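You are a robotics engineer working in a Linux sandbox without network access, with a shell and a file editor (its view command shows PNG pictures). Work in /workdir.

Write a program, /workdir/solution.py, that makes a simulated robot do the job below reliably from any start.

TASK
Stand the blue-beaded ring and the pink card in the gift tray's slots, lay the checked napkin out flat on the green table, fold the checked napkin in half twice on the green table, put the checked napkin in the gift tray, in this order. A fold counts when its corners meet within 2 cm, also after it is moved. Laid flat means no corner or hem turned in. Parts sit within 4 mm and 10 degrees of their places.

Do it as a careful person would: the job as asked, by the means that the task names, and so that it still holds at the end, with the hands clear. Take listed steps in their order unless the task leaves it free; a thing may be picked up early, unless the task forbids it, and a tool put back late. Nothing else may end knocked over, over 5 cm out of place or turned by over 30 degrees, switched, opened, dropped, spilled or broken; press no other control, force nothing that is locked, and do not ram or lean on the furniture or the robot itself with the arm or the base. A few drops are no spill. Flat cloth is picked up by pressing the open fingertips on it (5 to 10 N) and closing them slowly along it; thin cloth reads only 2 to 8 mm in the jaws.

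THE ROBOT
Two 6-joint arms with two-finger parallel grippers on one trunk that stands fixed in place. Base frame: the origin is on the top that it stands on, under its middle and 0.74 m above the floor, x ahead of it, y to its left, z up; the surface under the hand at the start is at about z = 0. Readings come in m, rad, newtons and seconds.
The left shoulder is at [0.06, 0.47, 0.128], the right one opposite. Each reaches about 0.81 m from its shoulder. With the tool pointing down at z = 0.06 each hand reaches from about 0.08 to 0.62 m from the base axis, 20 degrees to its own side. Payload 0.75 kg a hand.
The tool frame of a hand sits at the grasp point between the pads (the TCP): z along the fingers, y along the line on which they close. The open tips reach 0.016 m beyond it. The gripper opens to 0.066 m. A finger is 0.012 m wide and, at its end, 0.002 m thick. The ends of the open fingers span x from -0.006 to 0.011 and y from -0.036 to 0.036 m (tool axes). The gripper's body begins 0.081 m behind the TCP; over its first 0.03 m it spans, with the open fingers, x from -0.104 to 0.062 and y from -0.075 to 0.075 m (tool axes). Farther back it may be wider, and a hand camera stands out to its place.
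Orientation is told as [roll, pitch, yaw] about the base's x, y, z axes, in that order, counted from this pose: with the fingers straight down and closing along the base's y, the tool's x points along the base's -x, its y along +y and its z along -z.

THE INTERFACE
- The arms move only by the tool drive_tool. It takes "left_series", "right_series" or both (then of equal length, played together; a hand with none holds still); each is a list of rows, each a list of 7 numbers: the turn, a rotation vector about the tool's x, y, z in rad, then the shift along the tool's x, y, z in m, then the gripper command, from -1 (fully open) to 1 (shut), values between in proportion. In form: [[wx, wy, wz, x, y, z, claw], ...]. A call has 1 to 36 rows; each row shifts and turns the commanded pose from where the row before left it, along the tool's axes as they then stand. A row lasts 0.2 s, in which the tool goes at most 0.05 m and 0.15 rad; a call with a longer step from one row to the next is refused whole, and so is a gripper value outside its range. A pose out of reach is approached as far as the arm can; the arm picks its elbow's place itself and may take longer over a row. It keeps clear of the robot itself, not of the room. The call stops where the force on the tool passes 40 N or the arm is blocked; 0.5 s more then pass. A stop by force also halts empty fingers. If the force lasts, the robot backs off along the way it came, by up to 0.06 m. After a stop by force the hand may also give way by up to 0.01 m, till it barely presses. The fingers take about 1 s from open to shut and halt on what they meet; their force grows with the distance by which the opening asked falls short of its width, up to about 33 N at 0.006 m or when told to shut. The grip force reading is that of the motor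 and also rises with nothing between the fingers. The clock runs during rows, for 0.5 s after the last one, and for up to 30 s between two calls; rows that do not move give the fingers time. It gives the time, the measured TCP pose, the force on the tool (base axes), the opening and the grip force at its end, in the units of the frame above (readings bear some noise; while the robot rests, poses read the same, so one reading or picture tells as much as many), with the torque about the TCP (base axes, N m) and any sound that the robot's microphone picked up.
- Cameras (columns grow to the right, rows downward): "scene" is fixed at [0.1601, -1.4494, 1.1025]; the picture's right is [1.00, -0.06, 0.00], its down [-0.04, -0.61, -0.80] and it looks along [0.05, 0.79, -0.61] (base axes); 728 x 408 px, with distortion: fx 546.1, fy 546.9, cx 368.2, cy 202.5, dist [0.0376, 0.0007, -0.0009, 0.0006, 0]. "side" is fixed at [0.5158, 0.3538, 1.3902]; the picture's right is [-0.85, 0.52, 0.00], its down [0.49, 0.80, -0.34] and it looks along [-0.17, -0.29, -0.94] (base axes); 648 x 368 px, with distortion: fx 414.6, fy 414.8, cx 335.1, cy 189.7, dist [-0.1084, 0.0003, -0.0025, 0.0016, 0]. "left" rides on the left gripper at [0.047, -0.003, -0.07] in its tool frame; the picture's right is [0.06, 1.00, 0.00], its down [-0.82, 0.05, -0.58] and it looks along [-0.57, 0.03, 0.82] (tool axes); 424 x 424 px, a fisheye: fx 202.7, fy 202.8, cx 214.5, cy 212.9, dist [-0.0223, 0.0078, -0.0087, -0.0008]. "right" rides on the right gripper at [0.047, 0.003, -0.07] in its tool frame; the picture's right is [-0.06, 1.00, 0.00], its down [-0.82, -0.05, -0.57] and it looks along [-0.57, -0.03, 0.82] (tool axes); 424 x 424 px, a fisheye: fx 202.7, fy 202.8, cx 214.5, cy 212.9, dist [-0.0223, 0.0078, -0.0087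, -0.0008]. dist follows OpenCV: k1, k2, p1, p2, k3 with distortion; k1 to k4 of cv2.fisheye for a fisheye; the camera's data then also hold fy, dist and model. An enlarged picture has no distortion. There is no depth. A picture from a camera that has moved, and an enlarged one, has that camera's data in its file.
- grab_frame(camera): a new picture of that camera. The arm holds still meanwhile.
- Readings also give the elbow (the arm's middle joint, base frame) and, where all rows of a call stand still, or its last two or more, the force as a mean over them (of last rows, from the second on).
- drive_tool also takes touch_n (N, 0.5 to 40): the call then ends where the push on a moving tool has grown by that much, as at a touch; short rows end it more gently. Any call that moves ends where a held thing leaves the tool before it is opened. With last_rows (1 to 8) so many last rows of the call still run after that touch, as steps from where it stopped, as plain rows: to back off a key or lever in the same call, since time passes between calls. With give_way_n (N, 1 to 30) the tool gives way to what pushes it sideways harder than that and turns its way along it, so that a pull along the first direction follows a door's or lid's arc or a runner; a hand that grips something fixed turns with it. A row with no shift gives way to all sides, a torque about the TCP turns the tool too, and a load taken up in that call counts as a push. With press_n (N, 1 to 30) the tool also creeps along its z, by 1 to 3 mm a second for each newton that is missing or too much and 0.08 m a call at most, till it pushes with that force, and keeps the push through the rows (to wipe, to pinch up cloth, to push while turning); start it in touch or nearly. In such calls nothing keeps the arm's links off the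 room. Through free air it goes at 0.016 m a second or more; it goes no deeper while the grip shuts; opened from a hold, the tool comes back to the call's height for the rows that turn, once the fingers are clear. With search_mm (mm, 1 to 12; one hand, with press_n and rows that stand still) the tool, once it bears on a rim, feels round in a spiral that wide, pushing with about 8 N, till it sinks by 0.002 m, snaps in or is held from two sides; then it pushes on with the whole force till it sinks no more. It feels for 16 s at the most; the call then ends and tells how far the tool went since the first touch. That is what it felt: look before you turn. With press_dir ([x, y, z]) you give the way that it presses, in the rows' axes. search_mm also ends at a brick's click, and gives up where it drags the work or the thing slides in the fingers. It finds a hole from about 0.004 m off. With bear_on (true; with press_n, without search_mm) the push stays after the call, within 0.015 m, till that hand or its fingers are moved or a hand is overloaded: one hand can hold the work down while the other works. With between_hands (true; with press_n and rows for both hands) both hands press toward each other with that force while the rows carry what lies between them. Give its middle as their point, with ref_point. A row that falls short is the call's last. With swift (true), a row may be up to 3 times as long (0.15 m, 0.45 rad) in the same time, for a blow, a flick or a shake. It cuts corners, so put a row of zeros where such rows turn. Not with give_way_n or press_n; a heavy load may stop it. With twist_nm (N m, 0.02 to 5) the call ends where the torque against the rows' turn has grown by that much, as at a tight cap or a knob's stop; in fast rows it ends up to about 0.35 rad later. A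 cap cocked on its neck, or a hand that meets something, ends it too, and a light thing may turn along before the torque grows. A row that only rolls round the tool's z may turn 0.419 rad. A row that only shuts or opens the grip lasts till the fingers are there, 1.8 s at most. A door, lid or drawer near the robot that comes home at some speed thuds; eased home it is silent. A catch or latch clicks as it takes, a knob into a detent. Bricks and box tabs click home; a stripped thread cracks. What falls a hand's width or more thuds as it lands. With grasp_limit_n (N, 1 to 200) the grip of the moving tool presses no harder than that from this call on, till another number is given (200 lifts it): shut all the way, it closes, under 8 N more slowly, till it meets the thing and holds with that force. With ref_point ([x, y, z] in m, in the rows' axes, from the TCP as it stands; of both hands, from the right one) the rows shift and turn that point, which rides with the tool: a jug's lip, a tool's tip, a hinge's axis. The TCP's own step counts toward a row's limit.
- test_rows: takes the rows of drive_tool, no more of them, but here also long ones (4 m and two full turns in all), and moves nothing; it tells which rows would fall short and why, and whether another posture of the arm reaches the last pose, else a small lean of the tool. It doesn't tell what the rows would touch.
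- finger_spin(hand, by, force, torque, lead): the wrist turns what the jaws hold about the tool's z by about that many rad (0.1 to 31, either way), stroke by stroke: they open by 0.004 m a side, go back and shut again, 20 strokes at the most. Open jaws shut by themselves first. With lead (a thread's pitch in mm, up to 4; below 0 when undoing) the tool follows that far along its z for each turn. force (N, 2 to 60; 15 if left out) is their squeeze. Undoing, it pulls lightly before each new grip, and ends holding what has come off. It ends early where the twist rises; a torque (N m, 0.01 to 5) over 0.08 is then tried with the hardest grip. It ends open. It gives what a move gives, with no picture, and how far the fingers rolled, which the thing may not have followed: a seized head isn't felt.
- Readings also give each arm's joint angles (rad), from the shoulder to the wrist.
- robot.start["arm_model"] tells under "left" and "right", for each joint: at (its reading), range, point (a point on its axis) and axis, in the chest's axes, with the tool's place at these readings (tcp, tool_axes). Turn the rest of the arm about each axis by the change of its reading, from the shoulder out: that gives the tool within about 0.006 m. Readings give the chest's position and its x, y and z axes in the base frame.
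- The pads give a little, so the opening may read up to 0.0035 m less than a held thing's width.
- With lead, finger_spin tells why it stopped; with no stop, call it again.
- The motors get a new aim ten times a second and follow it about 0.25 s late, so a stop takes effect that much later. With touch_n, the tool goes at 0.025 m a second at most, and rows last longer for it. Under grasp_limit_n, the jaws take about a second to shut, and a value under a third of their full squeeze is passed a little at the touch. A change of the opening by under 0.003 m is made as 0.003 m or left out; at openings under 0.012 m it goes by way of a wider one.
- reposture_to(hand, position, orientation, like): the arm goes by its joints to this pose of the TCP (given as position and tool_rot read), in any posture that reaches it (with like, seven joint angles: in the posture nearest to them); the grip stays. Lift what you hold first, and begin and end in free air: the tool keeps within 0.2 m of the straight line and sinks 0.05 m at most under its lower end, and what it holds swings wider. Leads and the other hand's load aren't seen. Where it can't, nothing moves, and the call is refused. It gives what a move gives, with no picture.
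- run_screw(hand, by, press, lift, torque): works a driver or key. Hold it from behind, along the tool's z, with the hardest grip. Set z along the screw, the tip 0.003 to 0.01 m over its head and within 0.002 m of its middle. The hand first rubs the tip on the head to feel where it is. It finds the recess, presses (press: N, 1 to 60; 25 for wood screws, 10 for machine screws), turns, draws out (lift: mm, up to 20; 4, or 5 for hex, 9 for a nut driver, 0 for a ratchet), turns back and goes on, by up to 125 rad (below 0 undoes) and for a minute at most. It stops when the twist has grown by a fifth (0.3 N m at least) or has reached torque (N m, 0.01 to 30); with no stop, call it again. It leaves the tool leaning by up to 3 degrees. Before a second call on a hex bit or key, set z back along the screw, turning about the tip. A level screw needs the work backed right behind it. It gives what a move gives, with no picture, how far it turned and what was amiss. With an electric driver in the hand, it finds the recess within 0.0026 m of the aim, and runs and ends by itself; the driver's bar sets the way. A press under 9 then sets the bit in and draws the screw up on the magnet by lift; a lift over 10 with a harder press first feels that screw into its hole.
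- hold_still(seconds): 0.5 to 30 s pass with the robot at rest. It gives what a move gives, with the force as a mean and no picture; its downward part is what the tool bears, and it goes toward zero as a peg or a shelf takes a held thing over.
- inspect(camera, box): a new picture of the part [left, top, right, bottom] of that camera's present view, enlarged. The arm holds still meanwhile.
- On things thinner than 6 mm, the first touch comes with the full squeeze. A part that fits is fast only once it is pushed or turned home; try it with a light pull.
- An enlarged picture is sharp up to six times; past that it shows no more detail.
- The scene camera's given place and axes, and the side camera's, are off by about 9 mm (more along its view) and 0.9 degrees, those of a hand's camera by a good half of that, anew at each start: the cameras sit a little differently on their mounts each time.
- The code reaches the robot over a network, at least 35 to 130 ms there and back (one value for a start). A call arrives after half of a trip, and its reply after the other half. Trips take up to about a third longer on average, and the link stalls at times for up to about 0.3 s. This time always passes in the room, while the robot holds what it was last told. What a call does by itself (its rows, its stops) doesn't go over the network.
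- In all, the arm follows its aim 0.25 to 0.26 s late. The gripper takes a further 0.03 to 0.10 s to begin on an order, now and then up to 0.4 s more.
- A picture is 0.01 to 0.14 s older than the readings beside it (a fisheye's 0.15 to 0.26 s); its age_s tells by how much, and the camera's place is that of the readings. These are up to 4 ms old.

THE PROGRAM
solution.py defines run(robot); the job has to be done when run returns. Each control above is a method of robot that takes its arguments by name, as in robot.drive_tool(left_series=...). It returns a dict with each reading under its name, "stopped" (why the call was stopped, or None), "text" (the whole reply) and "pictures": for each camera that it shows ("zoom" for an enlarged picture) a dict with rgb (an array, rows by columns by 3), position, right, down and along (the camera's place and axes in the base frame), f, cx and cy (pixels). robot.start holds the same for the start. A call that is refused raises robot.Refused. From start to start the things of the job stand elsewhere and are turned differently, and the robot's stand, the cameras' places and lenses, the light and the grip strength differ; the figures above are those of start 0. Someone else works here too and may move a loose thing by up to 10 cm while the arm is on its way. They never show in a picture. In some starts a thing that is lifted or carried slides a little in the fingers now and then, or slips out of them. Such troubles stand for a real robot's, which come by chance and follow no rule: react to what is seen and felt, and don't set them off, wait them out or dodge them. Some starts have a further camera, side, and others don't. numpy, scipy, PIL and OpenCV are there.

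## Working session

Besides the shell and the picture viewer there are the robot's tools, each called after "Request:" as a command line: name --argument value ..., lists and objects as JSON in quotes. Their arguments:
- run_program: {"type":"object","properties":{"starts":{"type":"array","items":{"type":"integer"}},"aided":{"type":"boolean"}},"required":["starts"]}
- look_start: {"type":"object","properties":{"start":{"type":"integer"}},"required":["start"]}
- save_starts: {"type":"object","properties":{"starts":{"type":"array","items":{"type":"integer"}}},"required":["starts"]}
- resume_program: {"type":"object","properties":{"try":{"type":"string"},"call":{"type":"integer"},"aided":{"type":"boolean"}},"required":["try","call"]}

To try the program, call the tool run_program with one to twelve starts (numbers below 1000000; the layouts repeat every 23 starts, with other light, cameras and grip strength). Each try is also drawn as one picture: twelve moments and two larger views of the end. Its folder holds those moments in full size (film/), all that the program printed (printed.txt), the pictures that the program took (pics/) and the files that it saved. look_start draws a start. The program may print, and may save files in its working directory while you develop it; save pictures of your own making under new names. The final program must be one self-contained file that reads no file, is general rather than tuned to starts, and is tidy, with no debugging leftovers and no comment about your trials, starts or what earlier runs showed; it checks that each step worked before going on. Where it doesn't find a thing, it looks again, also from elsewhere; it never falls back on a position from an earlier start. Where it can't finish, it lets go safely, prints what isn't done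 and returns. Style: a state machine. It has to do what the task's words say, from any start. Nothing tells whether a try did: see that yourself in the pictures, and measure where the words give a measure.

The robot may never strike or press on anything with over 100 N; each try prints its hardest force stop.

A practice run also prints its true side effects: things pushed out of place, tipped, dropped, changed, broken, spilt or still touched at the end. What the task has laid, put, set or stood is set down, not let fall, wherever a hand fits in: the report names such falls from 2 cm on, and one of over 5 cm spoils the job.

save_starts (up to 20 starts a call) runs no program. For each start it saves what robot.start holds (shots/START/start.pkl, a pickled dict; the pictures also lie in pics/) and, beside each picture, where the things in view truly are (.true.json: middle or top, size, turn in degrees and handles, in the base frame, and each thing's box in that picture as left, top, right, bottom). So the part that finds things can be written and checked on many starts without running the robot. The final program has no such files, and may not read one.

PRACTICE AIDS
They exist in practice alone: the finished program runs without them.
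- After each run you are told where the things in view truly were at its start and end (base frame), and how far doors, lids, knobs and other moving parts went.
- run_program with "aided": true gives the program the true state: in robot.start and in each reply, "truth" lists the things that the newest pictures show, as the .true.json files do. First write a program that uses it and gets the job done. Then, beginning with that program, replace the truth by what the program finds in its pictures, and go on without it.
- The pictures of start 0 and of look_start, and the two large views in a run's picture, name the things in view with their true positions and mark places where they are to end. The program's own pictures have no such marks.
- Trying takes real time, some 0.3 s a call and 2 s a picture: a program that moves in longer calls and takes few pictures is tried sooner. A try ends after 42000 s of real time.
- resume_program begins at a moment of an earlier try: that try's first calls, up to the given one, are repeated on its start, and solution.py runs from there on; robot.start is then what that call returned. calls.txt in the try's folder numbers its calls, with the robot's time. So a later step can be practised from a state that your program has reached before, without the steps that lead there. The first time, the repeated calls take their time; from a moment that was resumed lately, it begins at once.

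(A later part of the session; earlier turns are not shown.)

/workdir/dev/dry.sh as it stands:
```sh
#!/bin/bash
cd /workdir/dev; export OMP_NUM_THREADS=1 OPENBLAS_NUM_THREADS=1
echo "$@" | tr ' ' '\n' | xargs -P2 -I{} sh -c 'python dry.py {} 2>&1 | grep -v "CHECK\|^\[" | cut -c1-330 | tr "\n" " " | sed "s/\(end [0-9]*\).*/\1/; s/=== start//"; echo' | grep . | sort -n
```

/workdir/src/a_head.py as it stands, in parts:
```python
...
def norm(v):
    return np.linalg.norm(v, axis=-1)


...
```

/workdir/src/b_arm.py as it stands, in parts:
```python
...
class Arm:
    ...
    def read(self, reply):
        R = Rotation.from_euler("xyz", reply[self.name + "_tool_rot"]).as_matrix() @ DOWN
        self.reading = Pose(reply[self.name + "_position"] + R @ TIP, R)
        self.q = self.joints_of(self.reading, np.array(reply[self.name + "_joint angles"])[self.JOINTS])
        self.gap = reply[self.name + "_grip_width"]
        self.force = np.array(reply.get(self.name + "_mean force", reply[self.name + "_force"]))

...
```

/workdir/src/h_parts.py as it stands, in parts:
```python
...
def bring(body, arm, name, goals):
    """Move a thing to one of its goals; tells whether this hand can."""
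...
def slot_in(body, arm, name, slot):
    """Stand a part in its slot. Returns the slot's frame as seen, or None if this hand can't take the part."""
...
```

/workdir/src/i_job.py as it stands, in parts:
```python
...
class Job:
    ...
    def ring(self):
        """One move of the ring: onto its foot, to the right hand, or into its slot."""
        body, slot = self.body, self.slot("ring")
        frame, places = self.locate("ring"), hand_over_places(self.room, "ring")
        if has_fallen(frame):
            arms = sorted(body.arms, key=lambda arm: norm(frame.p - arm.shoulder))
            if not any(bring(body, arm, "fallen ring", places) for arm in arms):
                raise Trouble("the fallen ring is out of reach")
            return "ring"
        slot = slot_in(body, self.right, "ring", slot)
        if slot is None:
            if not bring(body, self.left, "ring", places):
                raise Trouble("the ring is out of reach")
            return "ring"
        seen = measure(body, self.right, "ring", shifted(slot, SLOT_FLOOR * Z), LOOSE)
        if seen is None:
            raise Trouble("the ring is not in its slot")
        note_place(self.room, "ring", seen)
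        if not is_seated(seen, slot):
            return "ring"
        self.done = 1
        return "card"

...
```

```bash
        cost = norm(points - frame.p) + 10 * np.maximum(0.035 - room_left, 0) + 0.03 * abs(turn)
        goals += [(cost[i], Pose(points[i] + 0.012 * Z, rot(yaw * Z))) for i in np.argsort(cost)[:3]]
    return [goal for _, goal in sorted(goals, key=lambda goal: goal[0])]


# ---------------------------------------------------------------------------- the tray's slots
''')
sub('src/i_job.py','''# A state may be''','''BENCH_SIDE = np.array([0.19, 0.26, 0.0])        # round here the things are looked for first

# A state may be''')
EOF
cat > dev/job.py <<'EOF'
"""dev wrapper: the job with logging against the truth"""
from aided import *
import i_job
from i_job import *
NAMES={'ring':'blue-beaded ring','fallen ring':'blue-beaded ring','card':'pink card','stand':'card stand','block':'ring block','full stand':'card stand'}
def tr(d,n):
    t=d.truth.get(NAMES[n]); return '%s %s y%.0f t%.0f'%(n,(np.array(t['centre'])*1e3).round().astype(int),t['yaw'],t['tilt']) if t else ''
def ntr(d):
    t=d.truth.get('checked napkin')
    if not t or 'own_corners' not in t: return None,''
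    C=np.array(t['own_corners']); D=norm(C[:,None]-C)*1e3
    s='open %.2f top %.0f'%(t['lies_open'],t['top_z']*1e3)
    if D.max()<60: s+=' worst %.0f '%D.max()+' '.join(str((c*1e3).round().astype(int)) for c in C[np.argsort(-C[:,2])])
    elif np.sort(D,1)[:,1].max()<50: s+=' pairs %.0f %.0f '%(np.sort(D,1)[:,1].min(),np.sort(D,1)[:,1].max())+' '.join(str((c*1e3).round().astype(int)) for c in C[np.lexsort((-C[:,2],C[:,1]>C[:,1].mean()))])
    return C,s
def hook(d,job,verbose=1):
    b=job.body; cur=['ring']; store=[]; os.makedirs('v',exist_ok=True); last={}
    def dump(name,obj):
        b.robot=None; pickle.dump(obj,open(name,'wb')); b.robot=d
    def peek():
        if d.truth: d.inspect(camera='right',box=[150,150,270,270])
    import g_cloth
    if not hasattr(g_cloth,'ov0'): g_cloth.ov0=g_cloth.overview
    def ov(body,c):
        last['pics']=g_cloth.ov0(body,c); return last['pics']
    g_cloth.overview=ov
    def log(tag,*a):
        if tag=='state':
            print(f'{d.n} t{d.t:.0f} == {a[0]}')
            if a[0]!='inspect_napkin': dump(f'c{d.n:03d}.pkl',(d.n,d.start,d.truth,job,a[0]))
        elif tag=='trouble':
            import traceback; print('   at','<'.join(f'{f.name}:{f.lineno}' for f in traceback.extract_tb(a[0].__traceback__)[:0:-1]))
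        elif tag=='fit':
            p,name,f,q,f0=a; cv2.imwrite(f'v/{d.n:03d}_{name.replace(" ","")}_{p.arm.name}.png',fitpic(p)[...,::-1])
            if name in NAMES: cur[0]=name
            dump(f'v/{d.n:03d}_fit.pkl',(b,name,p.arm.name,p.data,p.q,p.width,f0,f,dict(d.truth)))
            print(f' {d.n} fit {p.arm.name[0]} {name} {told(f,f0)} q{q:.2f}', '|',tr(d,cur[0]))
        elif tag=='gripped': print(f' {d.n} gripped {a[0].gap} lean {np.degrees(np.arccos(-a[0].pose.R[2,2])):.0f}')
        elif tag in('at','down'): print(f' {d.n} {tag}',told(a[1]))
        elif tag=='slot': peek(); print(f' {d.n} {a[1]}',told(a[2]),a[0].force.round(),'|',tr(d,cur[0]))
        elif tag=='any ring': print(f' {d.n} any ring',told(a[0]),round(a[1],2),'|',tr(d,'ring'))
        elif tag=='napkin':
            tv=a[0]; C,s=ntr(d); q,dev=tv.quad(); last['tv']=tv; last['C']=C; last['f']=f'v/{d.n:03d}_top.png'
            print(f' {d.n} NAP area {tv.area:.4f} dev {dev*1e3:.0f} sides',(norm(np.roll(q,-1,0)-q)*1e3).round().astype(int),'folds',a[1],'|',s)
            cv2.imwrite(last['f'],draw(tv,C)); dump(f'v/{d.n:03d}_top.pkl',(b,[(p.arm.name,p.data,p.q,p.width) for p in last['pics']],C))
        elif tag in('hem','trail'):
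            pts=[g.p for g in a[0].grips] if tag=='hem' else [p.p for p in a[0].values()]
            print(f' {d.n} {tag}',round(a[0].merit,2) if tag=='hem' else [x.name for x in a[0]],*[(p[:2]*1e3).round().astype(int) for p in pts])
            cv2.imwrite(last['f'],draw(last['tv'],last['C'],pts))
        elif tag=='press': last['press']=[((x.pose.p-P.p)*1e3).round(1).tolist() for x,P in a[0].items()]
        elif tag=='shut': last['shut']=[x.gap for x in a[0]]
        elif tag=='lifted': print(f' {d.n} pinch',last['press'],last['shut'],[x.gap for x in a[0]])
        elif tag=='taut': print(f' {d.n} span {a[0]:.3f} -> {a[1]:.3f}',[x.gap for x in b.arms])
        elif tag=='laid':
            if job.folds>0: peek(); print(f' {d.n} laid',ntr(d)[1])
        elif tag in('calibrated','tray'): print(' ',tag,*a)
    HOOK[0]=log
def report(d): print('END',int(d.t),'calls',d.n,*[tr(d,n) for n in('ring','card','stand','block')],ntr(d)[1])
def whole(robot):
    d=begin(robot); job=Job(d); d.body=job.body; hook(d,job); job.run(); report(d)
def go_on(robot,path,state=None):
    d=begin(robot); d.n,d.start,T,job,st=pickle.load(open(path,'rb')); d.truth={**T,**d.truth}; d.body=job.body; job.body.robot=d
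    hook(d,job); return d,job,state or st
EOF
python - <<'EOF'
def sub(path,a,b,n=1):
    s=open(path).read(); assert a in s,(path,a); open(path,'w').write(s.replace(a,b,n))
sub('/workdir/src/i_job.py','''    def run(self):
        state = "survey"
''','''    def run(self, state="survey"):
''')
EOF
cat > dev/dry.py <<'EOF'
"""kinematic dry run of the rigid part of the job"""
import sys,os; sys.path[:0]=['/workdir','/workdir/dev','/workdir/src']
from fake import *
from job import *
import h_parts,f_things
def dry(k):
    robot=Fake(k); d=Dev(robot); job=Job(d); b=robot.body=job.body; room=b.room
    for a in b.arms: b.synchronise(a)
    survey(b,0)
    T=d.truth; t=T['green table_top']['top']; room.table=np.array([0,0.745,t[1]+0.62,0.08,0.62-t[1]]); job.note_tray(np.r_[T['gift tray']['centre'][:2],0])
    for n in('ring','full stand','block'):
        t=T[NAMES[n]]; note_place(room,n,Pose(at_height(t['centre'],0),rot(np.radians(t['yaw'])*Z)))
    c=np.array(T['checked napkin']['corners']); (x,y),size,ang=cv2.minAreaRect(c[:,:2].astype(np.float32)); room.boxes['napkin']=Box(np.array([x,y,0]),np.radians(ang),size,0.08)
    h_parts.refine=lambda p,f,*a,**k:(f,1.0); i_job.find=lambda *a:None; i_job.find_tray=lambda b,t:t
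    g=b.grip
    def grip(w,*a,**k):
        g(w,*a,**k)
        for arm,v in w.items(): arm.gap={0.046:0.057,0.019:0.03,0.025:0.036,0:0.0003,0.006:0.017}.get(round(v,3),v) if not k else v
    b.grip=grip; b.bear_down=lambda *a:None
    def log(tag,*a):
        if tag=='state': print(a[0][:2],end=' ')
        if tag=='gripped': print('%s%.0f'%(a[0].name[0],np.degrees(np.arccos(-a[0].pose.R[2,2]))),end=' ')
        if tag=='trouble':
            import traceback; print('   at','<'.join(f'{f.name}:{f.lineno}' for f in traceback.extract_tb(a[0].__traceback__)[:0:-1]))
    HOOK[0]=log
    def skip(): job.done=5; return 'block_back'
    job.inspect_napkin=skip
    for s in STATES: STATES[s]=STATES[s]._replace(visits=3)
    t0=time.time(); job.run('ring')
    print({n:int(1e3*norm(room.frames[n].p-h.p)) for n,h in room.homes.items() if n!='ring'},'t',int(robot.t),'cpu',int(time.time()-t0))
for k in map(int,sys.argv[1:]):
    print('=== start',k); dry(k)
EOF
sed -i 's/cut -c1-200/cut -c1-330/' dev/dry.sh; time dev/dry.sh 0 1 2 3
```

```text
 0 ri r13 ca l4 ca r4 st l0 cl l13 cl in bl l9 All done. {'stand': 11, 'block': 0} t 165 cpu 19 
 1 ri r47 ca l4 ca r4 st l4 cl in bl All done. {'stand': 0} t 137 cpu 16 
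 2 ri l17 ri r4 ca l4 ca r4 st l4 cl in bl All done. {'stand': 0} t 148 cpu 23 
 3 ri r52 ca l17 ca r4 st l13 cl in bl All done. {'stand': 0} t 139 cpu 21 
real	0m44.478s
user	1m25.284s
sys	0m0.601s
```

```bash
cd /workdir && python - <<'EOF'
def sub(path,a,b,n=1):
    s=open(path).read(); assert a in s,(path,a); open(path,'w').write(s.replace(a,b,n))
sub('src/i_job.py','''        slot = slot_in(body, self.right, "ring", slot)
        if slot is None:
''','''        if norm((frame.p - self.right.shoulder)[:2]) > 0.6 and bring(body, self.left, "ring", places):
            return "ring"
        slot = slot_in(body, self.right, "ring", slot)
        if slot is None:
''')
EOF
time dev/dry.sh $(seq 0 22)
```

```text
 0 ri r13 ca l4 ca r4 st l0 cl l13 cl in bl l9 All done. {'stand': 11, 'block': 0} t 165 cpu 23 
/workdir/dev/dry.py:22: RuntimeWarning: invalid value encountered in arccos   if tag=='gripped': print('%s%.0f'%(a[0].name[0],np.degrees(np.arccos(-a[0].pose.R[2,2]))),end=' ')  11 ri lnan ri r4 ca l4 ca r4 st l4 cl in bl All done. {'stand': 0} t 155 cpu 10 
/workdir/dev/dry.py:22: RuntimeWarning: invalid value encountered in arccos   if tag=='gripped': print('%s%.0f'%(a[0].name[0],np.degrees(np.arccos(-a[0].pose.R[2,2]))),end=' ')  3 ri lnan ri r4 ca l17 ca r4 st l13 cl in bl All done. {'stand': 0} t 144 cpu 13 
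 1 ri l4 ri r4 ca l4 ca r4 st l4 cl in bl All done. {'stand': 0} t 151 cpu 9 
 2 ri l17 ri r4 ca l4 ca r4 st l4 cl in bl All done. {'stand': 0} t 148 cpu 13 
 4 ri l9 ri r4 ca l4 ca r4 st l0 cl l13 cl in bl l9 All done. {'stand': 0, 'block': 0} t 169 cpu 12 
 5 ri l4 ri r4 ca r47 st cl in bl All done. {'stand': 0} t 116 cpu 14 
 6 ri l13 ri r4 ca l9 ca r4 st l9 cl in bl All done. {'stand': 0} t 151 cpu 10 
 7 ri l0 ri r4 ca l9 ca r4 st l9 cl in bl All done. {'stand': 0} t 142 cpu 11 
 8 ri l17 ri r4 ca l4 ca r4 st l4 cl in bl All done. {'stand': 0} t 157 cpu 17 
 9 ri l17 ri r4 ca l4 ca r4 st l4 cl in bl All done. {'stand': 0} t 145 cpu 9 
 10 ri l26 ri r4 ca l9 ca r4 st l9 cl in bl All done. {'stand': 35} t 155 cpu 17 
 12 ri l0 ri r4 ca l21 ca r4 st l21 cl l4 cl in bl l4 All done. {'stand': 23, 'block': 0} t 174 cpu 16 
 13 ri r9 ca l4 ca r4 st l4 cl in bl All done. {'stand': 0} t 134 cpu 10 
 14 ri l9 ri r4 ca l4 ca r4 st l4 cl in bl All done. {'stand': 0} t 149 cpu 14 
 15 ri l4 ri r4 ca l4 ca r4 st l4 cl in bl All done. {'stand': 0} t 142 cpu 11 
 16 ri l4 ri r4 ca card: the card is out of reach    at drag_stand:311<card:117 ca card: the card is out of reach    at drag_stand:311<card:117 ca card: the card is out of reach    at drag_stand:311<card:117 Not done: stand the card in its slot; lay the napkin out flat; fold the napkin twice; put the napkin in the tray. {} t 75 cpu 23 
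 17 ri l0 ri r4 ca l4 ca r4 st l4 cl l4 cl in bl l4 All done. {'stand': 0, 'block': 0} t 171 cpu 13 
 18 ri ring: the ring is out of reach    at ring:98 ri ring: the ring is out of reach    at ring:98 ri ring: the ring is out of reach    at ring:98 Not done: stand the ring in its slot; stand the card in its slot; lay the napkin out flat; fold the napkin twice; put the napkin in the tray. {} t 34 cpu 48 
 19 ri r21 ca l4 ca r4 st l4 cl l4 cl in bl l4 All done. {'stand': 0, 'block': 0} t 156 cpu 13 
 20 ri l0 ri r4 ca l39 ca l4 ca r4 st l4 cl l4 cl in bl l4 All done. {'stand': 23, 'block': 0} t 183 cpu 24 
 21 ri l0 ri r4 ca l26 ca l4 ca r4 st l4 cl in bl All done. {'stand': 23} t 160 cpu 21 
 22 ri l0 ri r4 ca l4 ca r4 st l4 cl l4 cl in bl l4 All done. {'stand': 0, 'block': 0} t 178 cpu 12 
real	3m26.149s
user	6m35.901s
sys	0m3.753s
```

```bash
cd /workdir && ls && wc -l src/* && ls dev && cat src/a_head.py src/b_arm.py
```

```text
dev
mont.py
pics
runs
shots
show_truth.py
solution.py
src
start0
      0 src/__pycache__
    125 src/a_head.py
    191 src/b_arm.py
    127 src/c_picture.py
    166 src/d_calib.py
    254 src/e_body.py
    169 src/f_map.py
    306 src/f_things.py
    350 src/g_cloth.py
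    421 src/h_parts.py
    287 src/i_job.py
   2396 totalwc: src/__pycache__: Is a directory
```

```bash
cd /workdir && cat src/h_parts.py
```

```text
from g_cloth import *

# ---------------------------------------------------------------------------- handling the rigid things

FOOT = 0.078                    # length of the ring's and the card's lower edge
SLOT_LIP, SLOT_FLOOR = 0.025, 0.013

# A hand's pose in a thing's frame, with the opening beforehand and the width that is held.
Grasp = namedtuple("Grasp", "awkward pose opening width")
# A thing's place in the room, its shape, its height with all on it, its edges, how it may lie, and its grasps.
Item = namedtuple("Item", "place shape top edges spread grasps")
# A thing in a hand: its name, its frame in the hand's, balls round it, and the grasp.
Cargo = namedtuple("Cargo", "name held balls grasp")


def grasps_across(height, depths, opening, width, offsets=(0.0,), askews=(0.0,)):
    """Grasps that close across a thing's length at a height, with the fingertips so much deeper; handiest first."""
    grasps = []
    for lean, depth, offset, askew, turn in itertools.product(np.arange(-12, 13) * 0.075, depths, offsets, askews, (0, np.pi)):
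        R = attitude(turn + askew, lean)
        if offset * R[0, 2] < 0.015:
            awkward = 4 * lean ** 2 + 0.5 * lean + 4 * abs(askew) + 40 * abs(offset) + 80 * (depths[0] - depth)
            grasps.append(Grasp(awkward, Pose(offset * X + height * Z + depth * R[:, 2], R), opening, width))
    return sorted(grasps, key=lambda grasp: grasp.awkward)


def grasps_of_posts():
    """Grasps of the two large beads of either post, from aslant, that pass under the medallion."""
    grasps = []
    for rank, (outward, lean) in enumerate(np.radians([(45, 50), (40, 46), (40, 56), (55, 53)])):
        for side, face, turn in itertools.product((1, -1), (1, -1), (0, np.pi)):
            toward = -face * (np.pi / 2 + side * outward)
            R = attitude(toward + turn, lean, toward)
            grasps.append(Grasp(0.3 * rank + 0.1 * turn, Pose([side * 0.035, 0, 0.041] + 0.005 * R[:, 2], R), 0.028, 0.018))
    return sorted(grasps, key=lambda grasp: grasp.awkward)


def fallen_ring_edges(picture, camera):
    return bead_edges(picture, camera) + ring_edges(picture, camera)[:int(camera[2] > RING.top + 0.02)]


STAND_GRASPS = grasps_across(0.017, [0.008], 0.044, 0.031, offsets=(0.0, 0.03, -0.03))
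ITEMS = {"ring": Item("ring", RING, RING.top, ring_edges, STANDING,
                      grasps_across(0.0625, [0.026, 0.012], OPEN, 0.058, askews=(0, 0.25, -0.25, 0.45, -0.45))),
         "fallen ring": Item("ring", RING._replace(size=(0.088, 0.08)), 0.06, fallen_ring_edges, LOOSE, grasps_of_posts()),
         "card": Item("stand", STAND, CARD_TOP, wood_edges(STAND), STANDING,
                      grasps_across(0.05, [0.018, 0.006], 0.02, 0.001, offsets=(0.0, 0.025, -0.025))),
         "full stand": Item("stand", STAND, CARD_TOP, wood_edges(STAND), STANDING, STAND_GRASPS),
         "stand": Item("stand", STAND, STAND.top, wood_edges(STAND), STANDING, STAND_GRASPS),
         "block": Item("block", BLOCK, BLOCK.top, wood_edges(BLOCK), STANDING,
                       grasps_across(0.018, [0.008], 0.052, 0.037, offsets=(0.0, 0.03, -0.03)))}


def look_at(body, arm, target, toward, distance=0.17):
    """A list with a picture of the table round a point, the fingers leaning about toward a bearing; or an empty one."""
    poses, costs = [], []
    for lean, way, turn in itertools.product((0.1, 0.4, 0.7), np.arange(0, 6, np.pi / 4), (0, 1.2, -1.2)):
        R = attitude(bearing(target - arm.shoulder) + turn, lean, way)
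        poses.append(Pose(at_height(target, 0.04) - R @ [arm.mount.p[0], 0, distance], R))
        costs.append(3 * norm(lean * heading(way) - 0.35 * heading(toward)))
    for choice in body.ranked(arm, poses, costs)[:4]:
        try:
            body.travel(body.alone(arm, choice.q), widths={arm: OPEN})
            return [body.look(arm)]
        except NoWay:
            continue
    return []


def find_tray(body, tray):
    """The tray's x, y and yaw, from looks at where it was and round there."""
    pictures = []
    for shift, toward in ((0 * X, 0.0), (0 * X, 2.5), (0.08 * Y, -1.5), (-0.08 * Y, 1.0), (0.08 * X, 0.5)):
        pictures += look_at(body, body.right, at_height(tray, 0) + shift, toward, 0.24)
        for guess in (tray, guess_tray(pictures)) if len(pictures) > 1 else ():
            seen, agreeing = (None, 0) if guess is None else fit_tray(pictures, guess)
            LOG('tray', seen, agreeing)
            if agreeing > 0.4:
                return seen
    raise Trouble("the tray is nowhere to be seen")


def spot(room, name, pictures, centre, side):
    """A thing's frame in a square round a point, as these pictures show it; or None."""
    search, item = Search(pictures, room, centre, side), ITEMS[name]
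    if name == "ring":
        box = search.ring()
    elif name in ("card", "full stand"):
        box = search.stand()
    else:
        box = search.empty(item.shape, [box for key, box in room.boxes.items() if key in {"stand", "block"} - {item.place}])
    return box and frame_of(box)


def has_fallen(frame):
    return frame.R[2, 2] < 0.9


def note_place(room, name, frame):
    item = ITEMS["fallen ring" if name.endswith("ring") and has_fallen(frame) else name.replace("fallen ", "")]
    middle = frame.p + frame.R[:, 2] * item.shape.top / 2
    room.frames[item.place] = frame
    room.boxes[item.place] = Box(at_height(middle, 0), bearing(frame.R[:, 0]), item.shape.size, item.top + max(frame.p[2], 0))


def find(body, name, near):
    """Find a thing by looking round a point in widening circles."""
    room, pictures = body.room, []
    places = [near + radius * heading(angle) for radius, angles in ((0, (0, 0)), (0.12, (0, 2, 4)), (0.3, range(6)))
              for angle in angles]
    for k, place in enumerate(place for place in places if room.on_table(place) > 0.03):
        arm = min(body.arms, key=lambda arm: norm(place - arm.shoulder))
        pictures += look_at(body, arm, place, bearing(place - arm.shoulder) + 1.5 * (-1) ** k)
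        if len(pictures) > 1:
            frame = spot_any_ring(pictures, room) if name == "ring" else spot(room, name, pictures, near, 0.4 if k < 4 else 0.8)
            if frame is None:
                continue
            if name == "ring" and not has_fallen(frame):
                frame = level(frame, frame.p[2] if box_distance(room.boxes["slots"], at_height(frame.p, 0)) < 0 else 0)
            elif name != "ring" and ITEMS[name].place in room.frames:
                frame = max(both_ways(frame), key=lambda way: way.R[:, 0] @ room.frames[ITEMS[name].place].R[:, 0])
            return note_place(room, name, frame)
    raise Trouble(f"the {name} is nowhere to be seen")


def level(frame, z):
    return Pose(at_height(frame.p, z), rot(bearing(frame.R[:, 0]) * Z))


def both_ways(frame, lift=0.0):
    return [compose(frame, Pose(lift * Z, rot(turn * Z))) for turn in (0, np.pi)]


def best_fit(picture, frame, edges, spread, slides=False):
    """Like refine; for a thing that may have slid in the fingers, also from where it may have slid to."""
    best = refine(picture, frame, edges, spread)
    for x, z in itertools.product((0, 0.012, -0.012), (-0.006, -0.02)) if slides else ():
        if best[1] < 0.7:
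            best = max(best, refine(picture, shifted(frame, frame.R @ [x, 0, z]), edges, spread), key=lambda fit: fit[1])
    return best


def measure(body, arm, name, frame, spread=None):
    """A thing's frame as a close look shows it, or None if it isn't about there."""
    item = ITEMS[name]
    picture = body.zoom(arm, frame.p + frame.R[:, 2] * (item.top - 0.02 if name == "fallen ring" else item.shape.top - 0.01), 0.065)
    seen, agreeing = best_fit(picture, frame, item.edges, spread or item.spread, slides=arm.cargo is not None)
    LOG('fit', picture, name, seen, agreeing, frame)
    return seen if agreeing > (0.3 if name == "fallen ring" else 0.45) else None


def cargo_of(name, grasp, frame_in_hand):
    """A thing in the hand. The card is given by its stand's frame, and lies flat between the pads."""
    held = frame_in_hand
    if name == "card":
        up, across = unit(held.R[:, 2] * [1, 0, 1]), np.sign(held.R[1, 1]) * Y
        held = Pose(held.p * [1, 0, 1] + CARD_FOOT * up, np.array([np.cross(across, up), across, up]).T)
    ring = name.endswith("ring")
    length, radius, foot = (0.092, 0.011, 0) if ring else (FOOT + 0.004, 0.008, 0) if name == "card" else (0.108, 0.018, -0.004)
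    top = RING.top if ring else ITEMS[name].top
    balls = np.array([[x, 0, z, radius] for x in np.linspace(radius - length / 2, length / 2 - radius, 5)
                      for z in np.linspace(foot + radius, max(top - radius, foot + radius), 4)] + [[0, 0, 0.062, 0.03]] * ring)
    return Cargo(name, held, np.c_[held.p + balls[:, :3] @ held.R.T, balls[:, 3]], grasp)


def clear_of(name, frame, pose):
    """How far a hand has to draw back from a grasp till its fingertips are above the thing."""
    return (ITEMS[name].top + max(frame.p[2], 0) + 0.002 - pose.p[2]) / -pose.R[2, 2]


def plan_carry(body, arm, start, goals, skip=()):
    """Joint angles that carry the cargo from a posture to one of these frames, as low as the way allows.

    Frames near the first one are preferred."""
    name, origin = arm.cargo.name, arm.pose_at(start)
    loose = [*skip, "napkin", "bed", "slots", ITEMS[name].place]
    ends = body.ranked(arm, [compose(goal, inverse(arm.cargo.held)) for goal in goals],
                       [100 * norm(goal.p - goals[0].p) for goal in goals], ["napkin", ITEMS[name].place])
    skip = [*skip] if name == "card" else [*skip, ITEMS[name].place]
    for rise, aside, (_, end, _) in itertools.product((0.016, 0.04, 0.065, 0.1), (0, 0.06, -0.06, 0.13, -0.13), ends[:5]):
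        z = max(origin.p[2] + rise, end.p[2])
        first, last = Pose(at_height(origin.p, z), origin.R), Pose(at_height(end.p, z), end.R)
        middle = shifted(blend(first, last, 0.5), aside * np.cross(Z, unit(last.p - first.p)))
        try:
            up = body.plan({arm: [first]}, {arm: start}, 0.008, loose)[arm]
            if body.clearance({arm: up[-1]}, skip=skip) < 0.004:
                continue
            over = body.plan({arm: [middle, last]}, {arm: up[-1]}, 0.025, skip)[arm]
            if min(body.clearance({arm: q}, skip=skip) for q in over) > 0.004:
                return up + over + body.plan({arm: [end]}, {arm: over[-1]}, 0.008, loose)[arm]
        except NoWay:
            continue
    raise NoWay(f"no free way to carry the {name}")


def choose_grasp(body, arm, name, goals):
    """The handiest grasp by which a hand can take a thing, and carry it to one of its goals if it has any; or None."""
    item, frame, width = ITEMS[name], body.room.frames[ITEMS[name].place], arm.width
    skip, choices = [item.place, "napkin", "bed"], []
    try:
        for grasp in item.grasps:
            pose, arm.width = compose(frame, grasp.pose), grasp.opening
            if sum(choice.cost < grasp.awkward for choice in choices) > 3 or pose.R[2, 2] > -0.55:
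                continue
            here = [body.ranked(arm, [backed(pose, by)], skip=skip) for by in (0, clear_of(name, frame, pose) + 0.025)]
            there = all(here) and body.ranked(arm, [compose(goal, grasp.pose) for goal in goals or [frame]],
                                              [100 * norm(goal.p - goals[0].p) for goal in goals] or None, skip)
            if there:
                choices.append(Choice(grasp.awkward + here[0][0].cost + there[0].cost, grasp, here[0][0].q))
        for _, grasp, q in sorted(choices, key=lambda choice: choice.cost)[:5]:
            arm.width, arm.cargo = grasp.width, cargo_of(name, grasp, inverse(grasp.pose))
            try:
                if not goals or plan_carry(body, arm, q, goals, ["arms"]):
                    return grasp
            except NoWay:
                continue
        return None
    finally:
        arm.width, arm.cargo = width, None


def take(body, arm, name, grasp):
    """Close in on a thing, measuring it on the way, and grasp it."""
    item, room = ITEMS[name], body.room
    frame, skip = room.frames[item.place], [item.place, "napkin", "bed"]
    clear = clear_of(name, frame, compose(frame, grasp.pose))
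    above = arm.solve(backed(compose(frame, grasp.pose), clear + 0.025))
    body.travel(body.alone(arm, above), widths={arm: grasp.opening})
    for stops, step in (([clear + 0.012, clear], 0.006), ([0.0], 0.008)):
        frame = measure(body, arm, name, frame)
        if frame is None:
            raise Trouble(f"the {name} is not where it was")
        note_place(room, name, frame)
        body.follow({arm: [backed(compose(frame, grasp.pose), by) for by in stops]}, step=step, rest=1, skip=skip)
    LOG('at', arm, compose(inverse(compose(frame, grasp.pose)), arm.pose))
    body.grip({arm: max(grasp.width - 0.012, 0.0)})
    LOG('gripped', arm)
    frame = -0.004 < arm.gap - grasp.width < 0.002 and measure(body, arm, name, frame, LOOSE if item.place == "ring" else None)
    if not frame:
        body.grip({arm: grasp.opening})
        body.move({arm: backed(arm.aim, clear + 0.025)}, step=0.015, skip=skip)
        raise Trouble(f"the grasp of the {name} missed")
    note_place(room, "stand" if name == "card" else name, frame)
    room.homes.setdefault(item.place, level(frame, 0.0))
    arm.cargo = cargo_of(name, grasp, compose(inverse(arm.pose), frame))


def check_cargo(body, arm):
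    """Measure anew how the cargo sits in the hand."""
    name, held, _, grasp = arm.cargo
    seen = measure(body, arm, name, compose(arm.pose, held), LOOSE)
    if seen is None:
        raise Trouble(f"the {name} is not in the hand as it was grasped")
    arm.cargo = cargo_of(name, grasp, compose(inverse(arm.pose), seen))


def carry(body, arm, goals):
    plan = plan_carry(body, arm, arm.goal, goals)
    if arm.cargo.name != "card":
        body.room.boxes.pop(ITEMS[arm.cargo.name].place, None)
    body.run({arm: plan}, rest=1)


def let_go(body, arm):
    """Open the jaws, draw back and note where the cargo stands; returns its frame."""
    name, held, _, grasp = arm.cargo
    frame = compose(arm.pose, held)
    arm.cargo = None
    if name != "card":
        note_place(body.room, name, frame)
    body.grip({arm: grasp.opening}, pace=0.004)
    arm.push = np.zeros(3)
    body.move({arm: backed(arm.aim, clear_of(name.replace("fallen ", ""), frame, arm.aim) + 0.025)}, step=0.012,
              skip=[ITEMS[name].place, "napkin", "bed", "slots"])
    return frame


def put_down(body, arm):
    """Stand the cargo on the table right below."""
    name, held = arm.cargo.name, arm.cargo.held
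    frame = compose(arm.aim, held)
    body.follow({arm: [compose(level(frame, z), inverse(held)) for z in (0.008, 0.002)]},
                step=0.004, free=False, skip=["napkin"])
    body.bear_down([arm], 3)
    LOG('down', arm, compose(arm.pose, held))
    note_place(body.room, name, level(let_go(body, arm), 0.0))


def bring(body, arm, name, goals):
    """Move a thing to one of its goals; tells whether this hand can."""
    if arm.cargo is None:
        grasp = choose_grasp(body, arm, name, goals)
        if grasp is None:
            return False
        take(body, arm, name, grasp)
    carry(body, arm, goals)
    check_cargo(body, arm)
    put_down(body, arm)
    return True


def away_from(arm, frame, distances):
    """A frame, shifted along the table by these distances from an arm's shoulder."""
    return [shifted(frame, distance * unit(at_height(frame.p - arm.shoulder, 0))) for distance in distances]


def drag_stand(body, arm):
    """Draw the stand out from beside an arm's base, by the card in it."""
    grasp = choose_grasp(body, arm, "card", [])
    if grasp is None:
        raise Trouble("the card is out of reach")
    take(body, arm, "card", grasp)
    start, end = away_from(arm, body.room.frames["stand"], (0.0, 0.05))
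    arm.cargo = None
    body.move({arm: shifted(arm.aim, end.p - start.p)}, step=0.006, free=False, rest=1, skip=["stand", "napkin"])
    note_place(body.room, "full stand", end)
    body.grip({arm: grasp.opening}, pace=0.004)
    body.move({arm: backed(arm.aim, clear_of("card", end, arm.aim) + 0.025)}, step=0.012, skip=["stand", "napkin"])


def hand_over_places(room, name):
    """Frames just above free table between the hands."""
    places = [np.array([x, y, 0.0]) for x in (0.26, 0.21, 0.31, 0.36) for y in (-0.01, -0.06)]
    place = max(places, key=lambda p: min(room.distance(p, [ITEMS[name].place]), 0.12) - 0.1 * norm(p - places[0]))
    return [Pose(place + 0.012 * Z, rot(yaw * Z)) for yaw in np.arange(0, 6.2, np.pi / 4)]


def places_aside(room, frame):
    """Frames just above free table, near a block's and clear of the work with the napkin."""
    points = grid((0.3, 0.3), (0.6, 0.5), 0.0)[::10, ::10].reshape(-1, 3)
    goals = []
    for turn in (0, np.pi / 4, -np.pi / 4, np.pi / 2):
        yaw = bearing(frame.R[:, 0]) + turn
        corners = points[:, None] + rectangle((0, 0), yaw, BLOCK.size, 0.0)
        corners = np.concatenate([corners, (corners + np.roll(corners, 1, 1)) / 2], 1)
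        room_left = np.minimum(box_distance(WORK, corners) + 0.015, room.distance(corners, ["block"])).min(1)
        cost = norm(points - frame.p) + 10 * np.maximum(0.035 - room_left, 0) + 0.03 * abs(turn)
        goals += [(cost[i], Pose(points[i] + 0.012 * Z, rot(yaw * Z))) for i in np.argsort(cost)[:3]]
    return [goal for _, goal in sorted(goals, key=lambda goal: goal[0])]


# ---------------------------------------------------------------------------- the tray's slots


def insert(body, arm, slot):
    """Sweep one end of the cargo down into the slot and against the slot's end, right it and lower it.

    Tells whether it came to rest on the slot's floor; if not, it is lifted out again."""
    held = max(both_ways(arm.cargo.held), key=lambda way: (arm.pose.R @ way.R[:, 0]) @ slot.R[:, 0])

    def pose(along, z, tilt):
        corner = Pose(np.array([FOOT / 2 + along, 0, z]), rot(tilt * Y))
        return compose(compose(compose(slot, corner), Pose(-FOOT / 2 * X, np.eye(3))), inverse(held))

    def state(tag):  # dev
        LOG('slot', arm, tag, compose(inverse(slot), compose(compose(arm.pose, held), Pose(FOOT / 2 * X, np.eye(3)))))

    skip, tilt, dip = ["slots", "bed", ITEMS[arm.cargo.name].place], 0.12, SLOT_LIP - 0.005
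    body.follow({arm: [pose(-0.03, 0.042, tilt), pose(-0.026, 0.034, tilt)]}, step=0.005, rest=1, skip=skip)
    body.settle({arm: pose(-0.023, 0.033, tilt)}, tries=2, skip=skip)
    state('hover')  # dev
    body.follow({arm: [pose(-0.007, SLOT_LIP - 0.002, tilt), pose(0.0025, dip, tilt)]}, step=0.002, free=False, skip=skip)
    state('slid')  # dev
    body.follow({arm: [pose(0.0025, dip, t) for t in np.linspace(tilt, 0, 7)[1:]] + [pose(0.0025, dip - 0.003, 0.0)]},
                step=0.002, free=False, skip=skip)
    body.move({arm: pose(0.0, SLOT_FLOOR + 0.001, 0.0)}, step=0.002, free=False, skip=skip)
    body.bear_down([arm], 2)
    state('home')  # dev
    if compose(arm.pose, held).p[2] < SLOT_FLOOR + 0.003:
        return True
    arm.push = np.zeros(3)
    body.move({arm: pose(0.0, 0.046, 0.0)}, step=0.005, rest=1, skip=skip)
    return False


def measure_slot(body, arm, name, slot):
    """The slot's frame as the hand that holds its part sees it."""
    beside = at_height(slot.p - compose(arm.pose, arm.cargo.held).p, 0)
    picture = body.zoom(arm, slot.p + 0.03 * Z + beside, 0.05)
    seen, agreeing = refine(picture, slot, slot_edges(name), (0.005, 0.005, 0.001, 1e-4, 1e-4, 0.02), arm.load)
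    LOG('fit', picture, 'slot', seen, agreeing, slot)
    if agreeing < 0.25:
        raise Trouble(f"the {name}'s slot is not where it was")
    return Pose(at_height(seen.p, 0), seen.R) if agreeing > 0.45 else slot


def slot_in(body, arm, name, slot):
    """Stand a part in its slot. Returns the slot's frame as seen, or None if this hand can't take the part."""
    if arm.cargo is None:
        grasp = choose_grasp(body, arm, name, both_ways(slot, 0.046))
        if grasp is None:
            return None
        take(body, arm, name, grasp)
    short = -0.03 * np.sign(arm.cargo.held.R[0, 0]) * X * (name == "ring")
    carry(body, arm, [compose(frame, Pose(short, np.eye(3))) for frame in both_ways(slot, 0.046)])
    if name == "ring":
        check_cargo(body, arm)
    slot = measure_slot(body, arm, name, slot)
    if not insert(body, arm, slot):
        raise Trouble(f"the {name} did not go home in its slot")
    let_go(body, arm)
    if name == "card":
        body.room.boxes["card"] = Box(slot.p, bearing(slot.R[:, 0]), (FOOT, 0.01), SLOT_FLOOR + CARD_SIZE[1])
    return slot


def is_seated(frame, slot):
    middle = compose(inverse(slot), compose(frame, Pose(0.034 * Z, np.eye(3))))
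    off = np.abs(middle.p - (SLOT_FLOOR + 0.034) * Z)
    return (off < [0.0035, 0.005, 0.0035]).all() and min(abs(middle.R[0, 0]), middle.R[2, 2]) > 0.99


def card_in_slot(body, arm, slot):
    """The card's frame as seen from over the napkin's bed, or None if it isn't about in its slot."""
    across = np.cross(slot.R[:, 0], Z)
    choices = body.ranked(arm, [Pose(slot.p - 0.07 * across + 0.11 * Z, attitude(bearing(across), lean)) for lean in (0, 0.2, 0.4)])
    body.travel(body.alone(arm, choices[0].q), widths={arm: OPEN})
    picture = body.zoom(arm, slot.p + 0.05 * Z, 0.07)
    seen, agreeing = refine(picture, shifted(slot, SLOT_FLOOR * Z), card_edges, (0.005, 0.002, 0.005, 0.05, 0.08, 0.03))
    LOG('fit', picture, 'card', seen, agreeing, shifted(slot, SLOT_FLOOR * Z))
    return seen if agreeing > 0.45 else None
```

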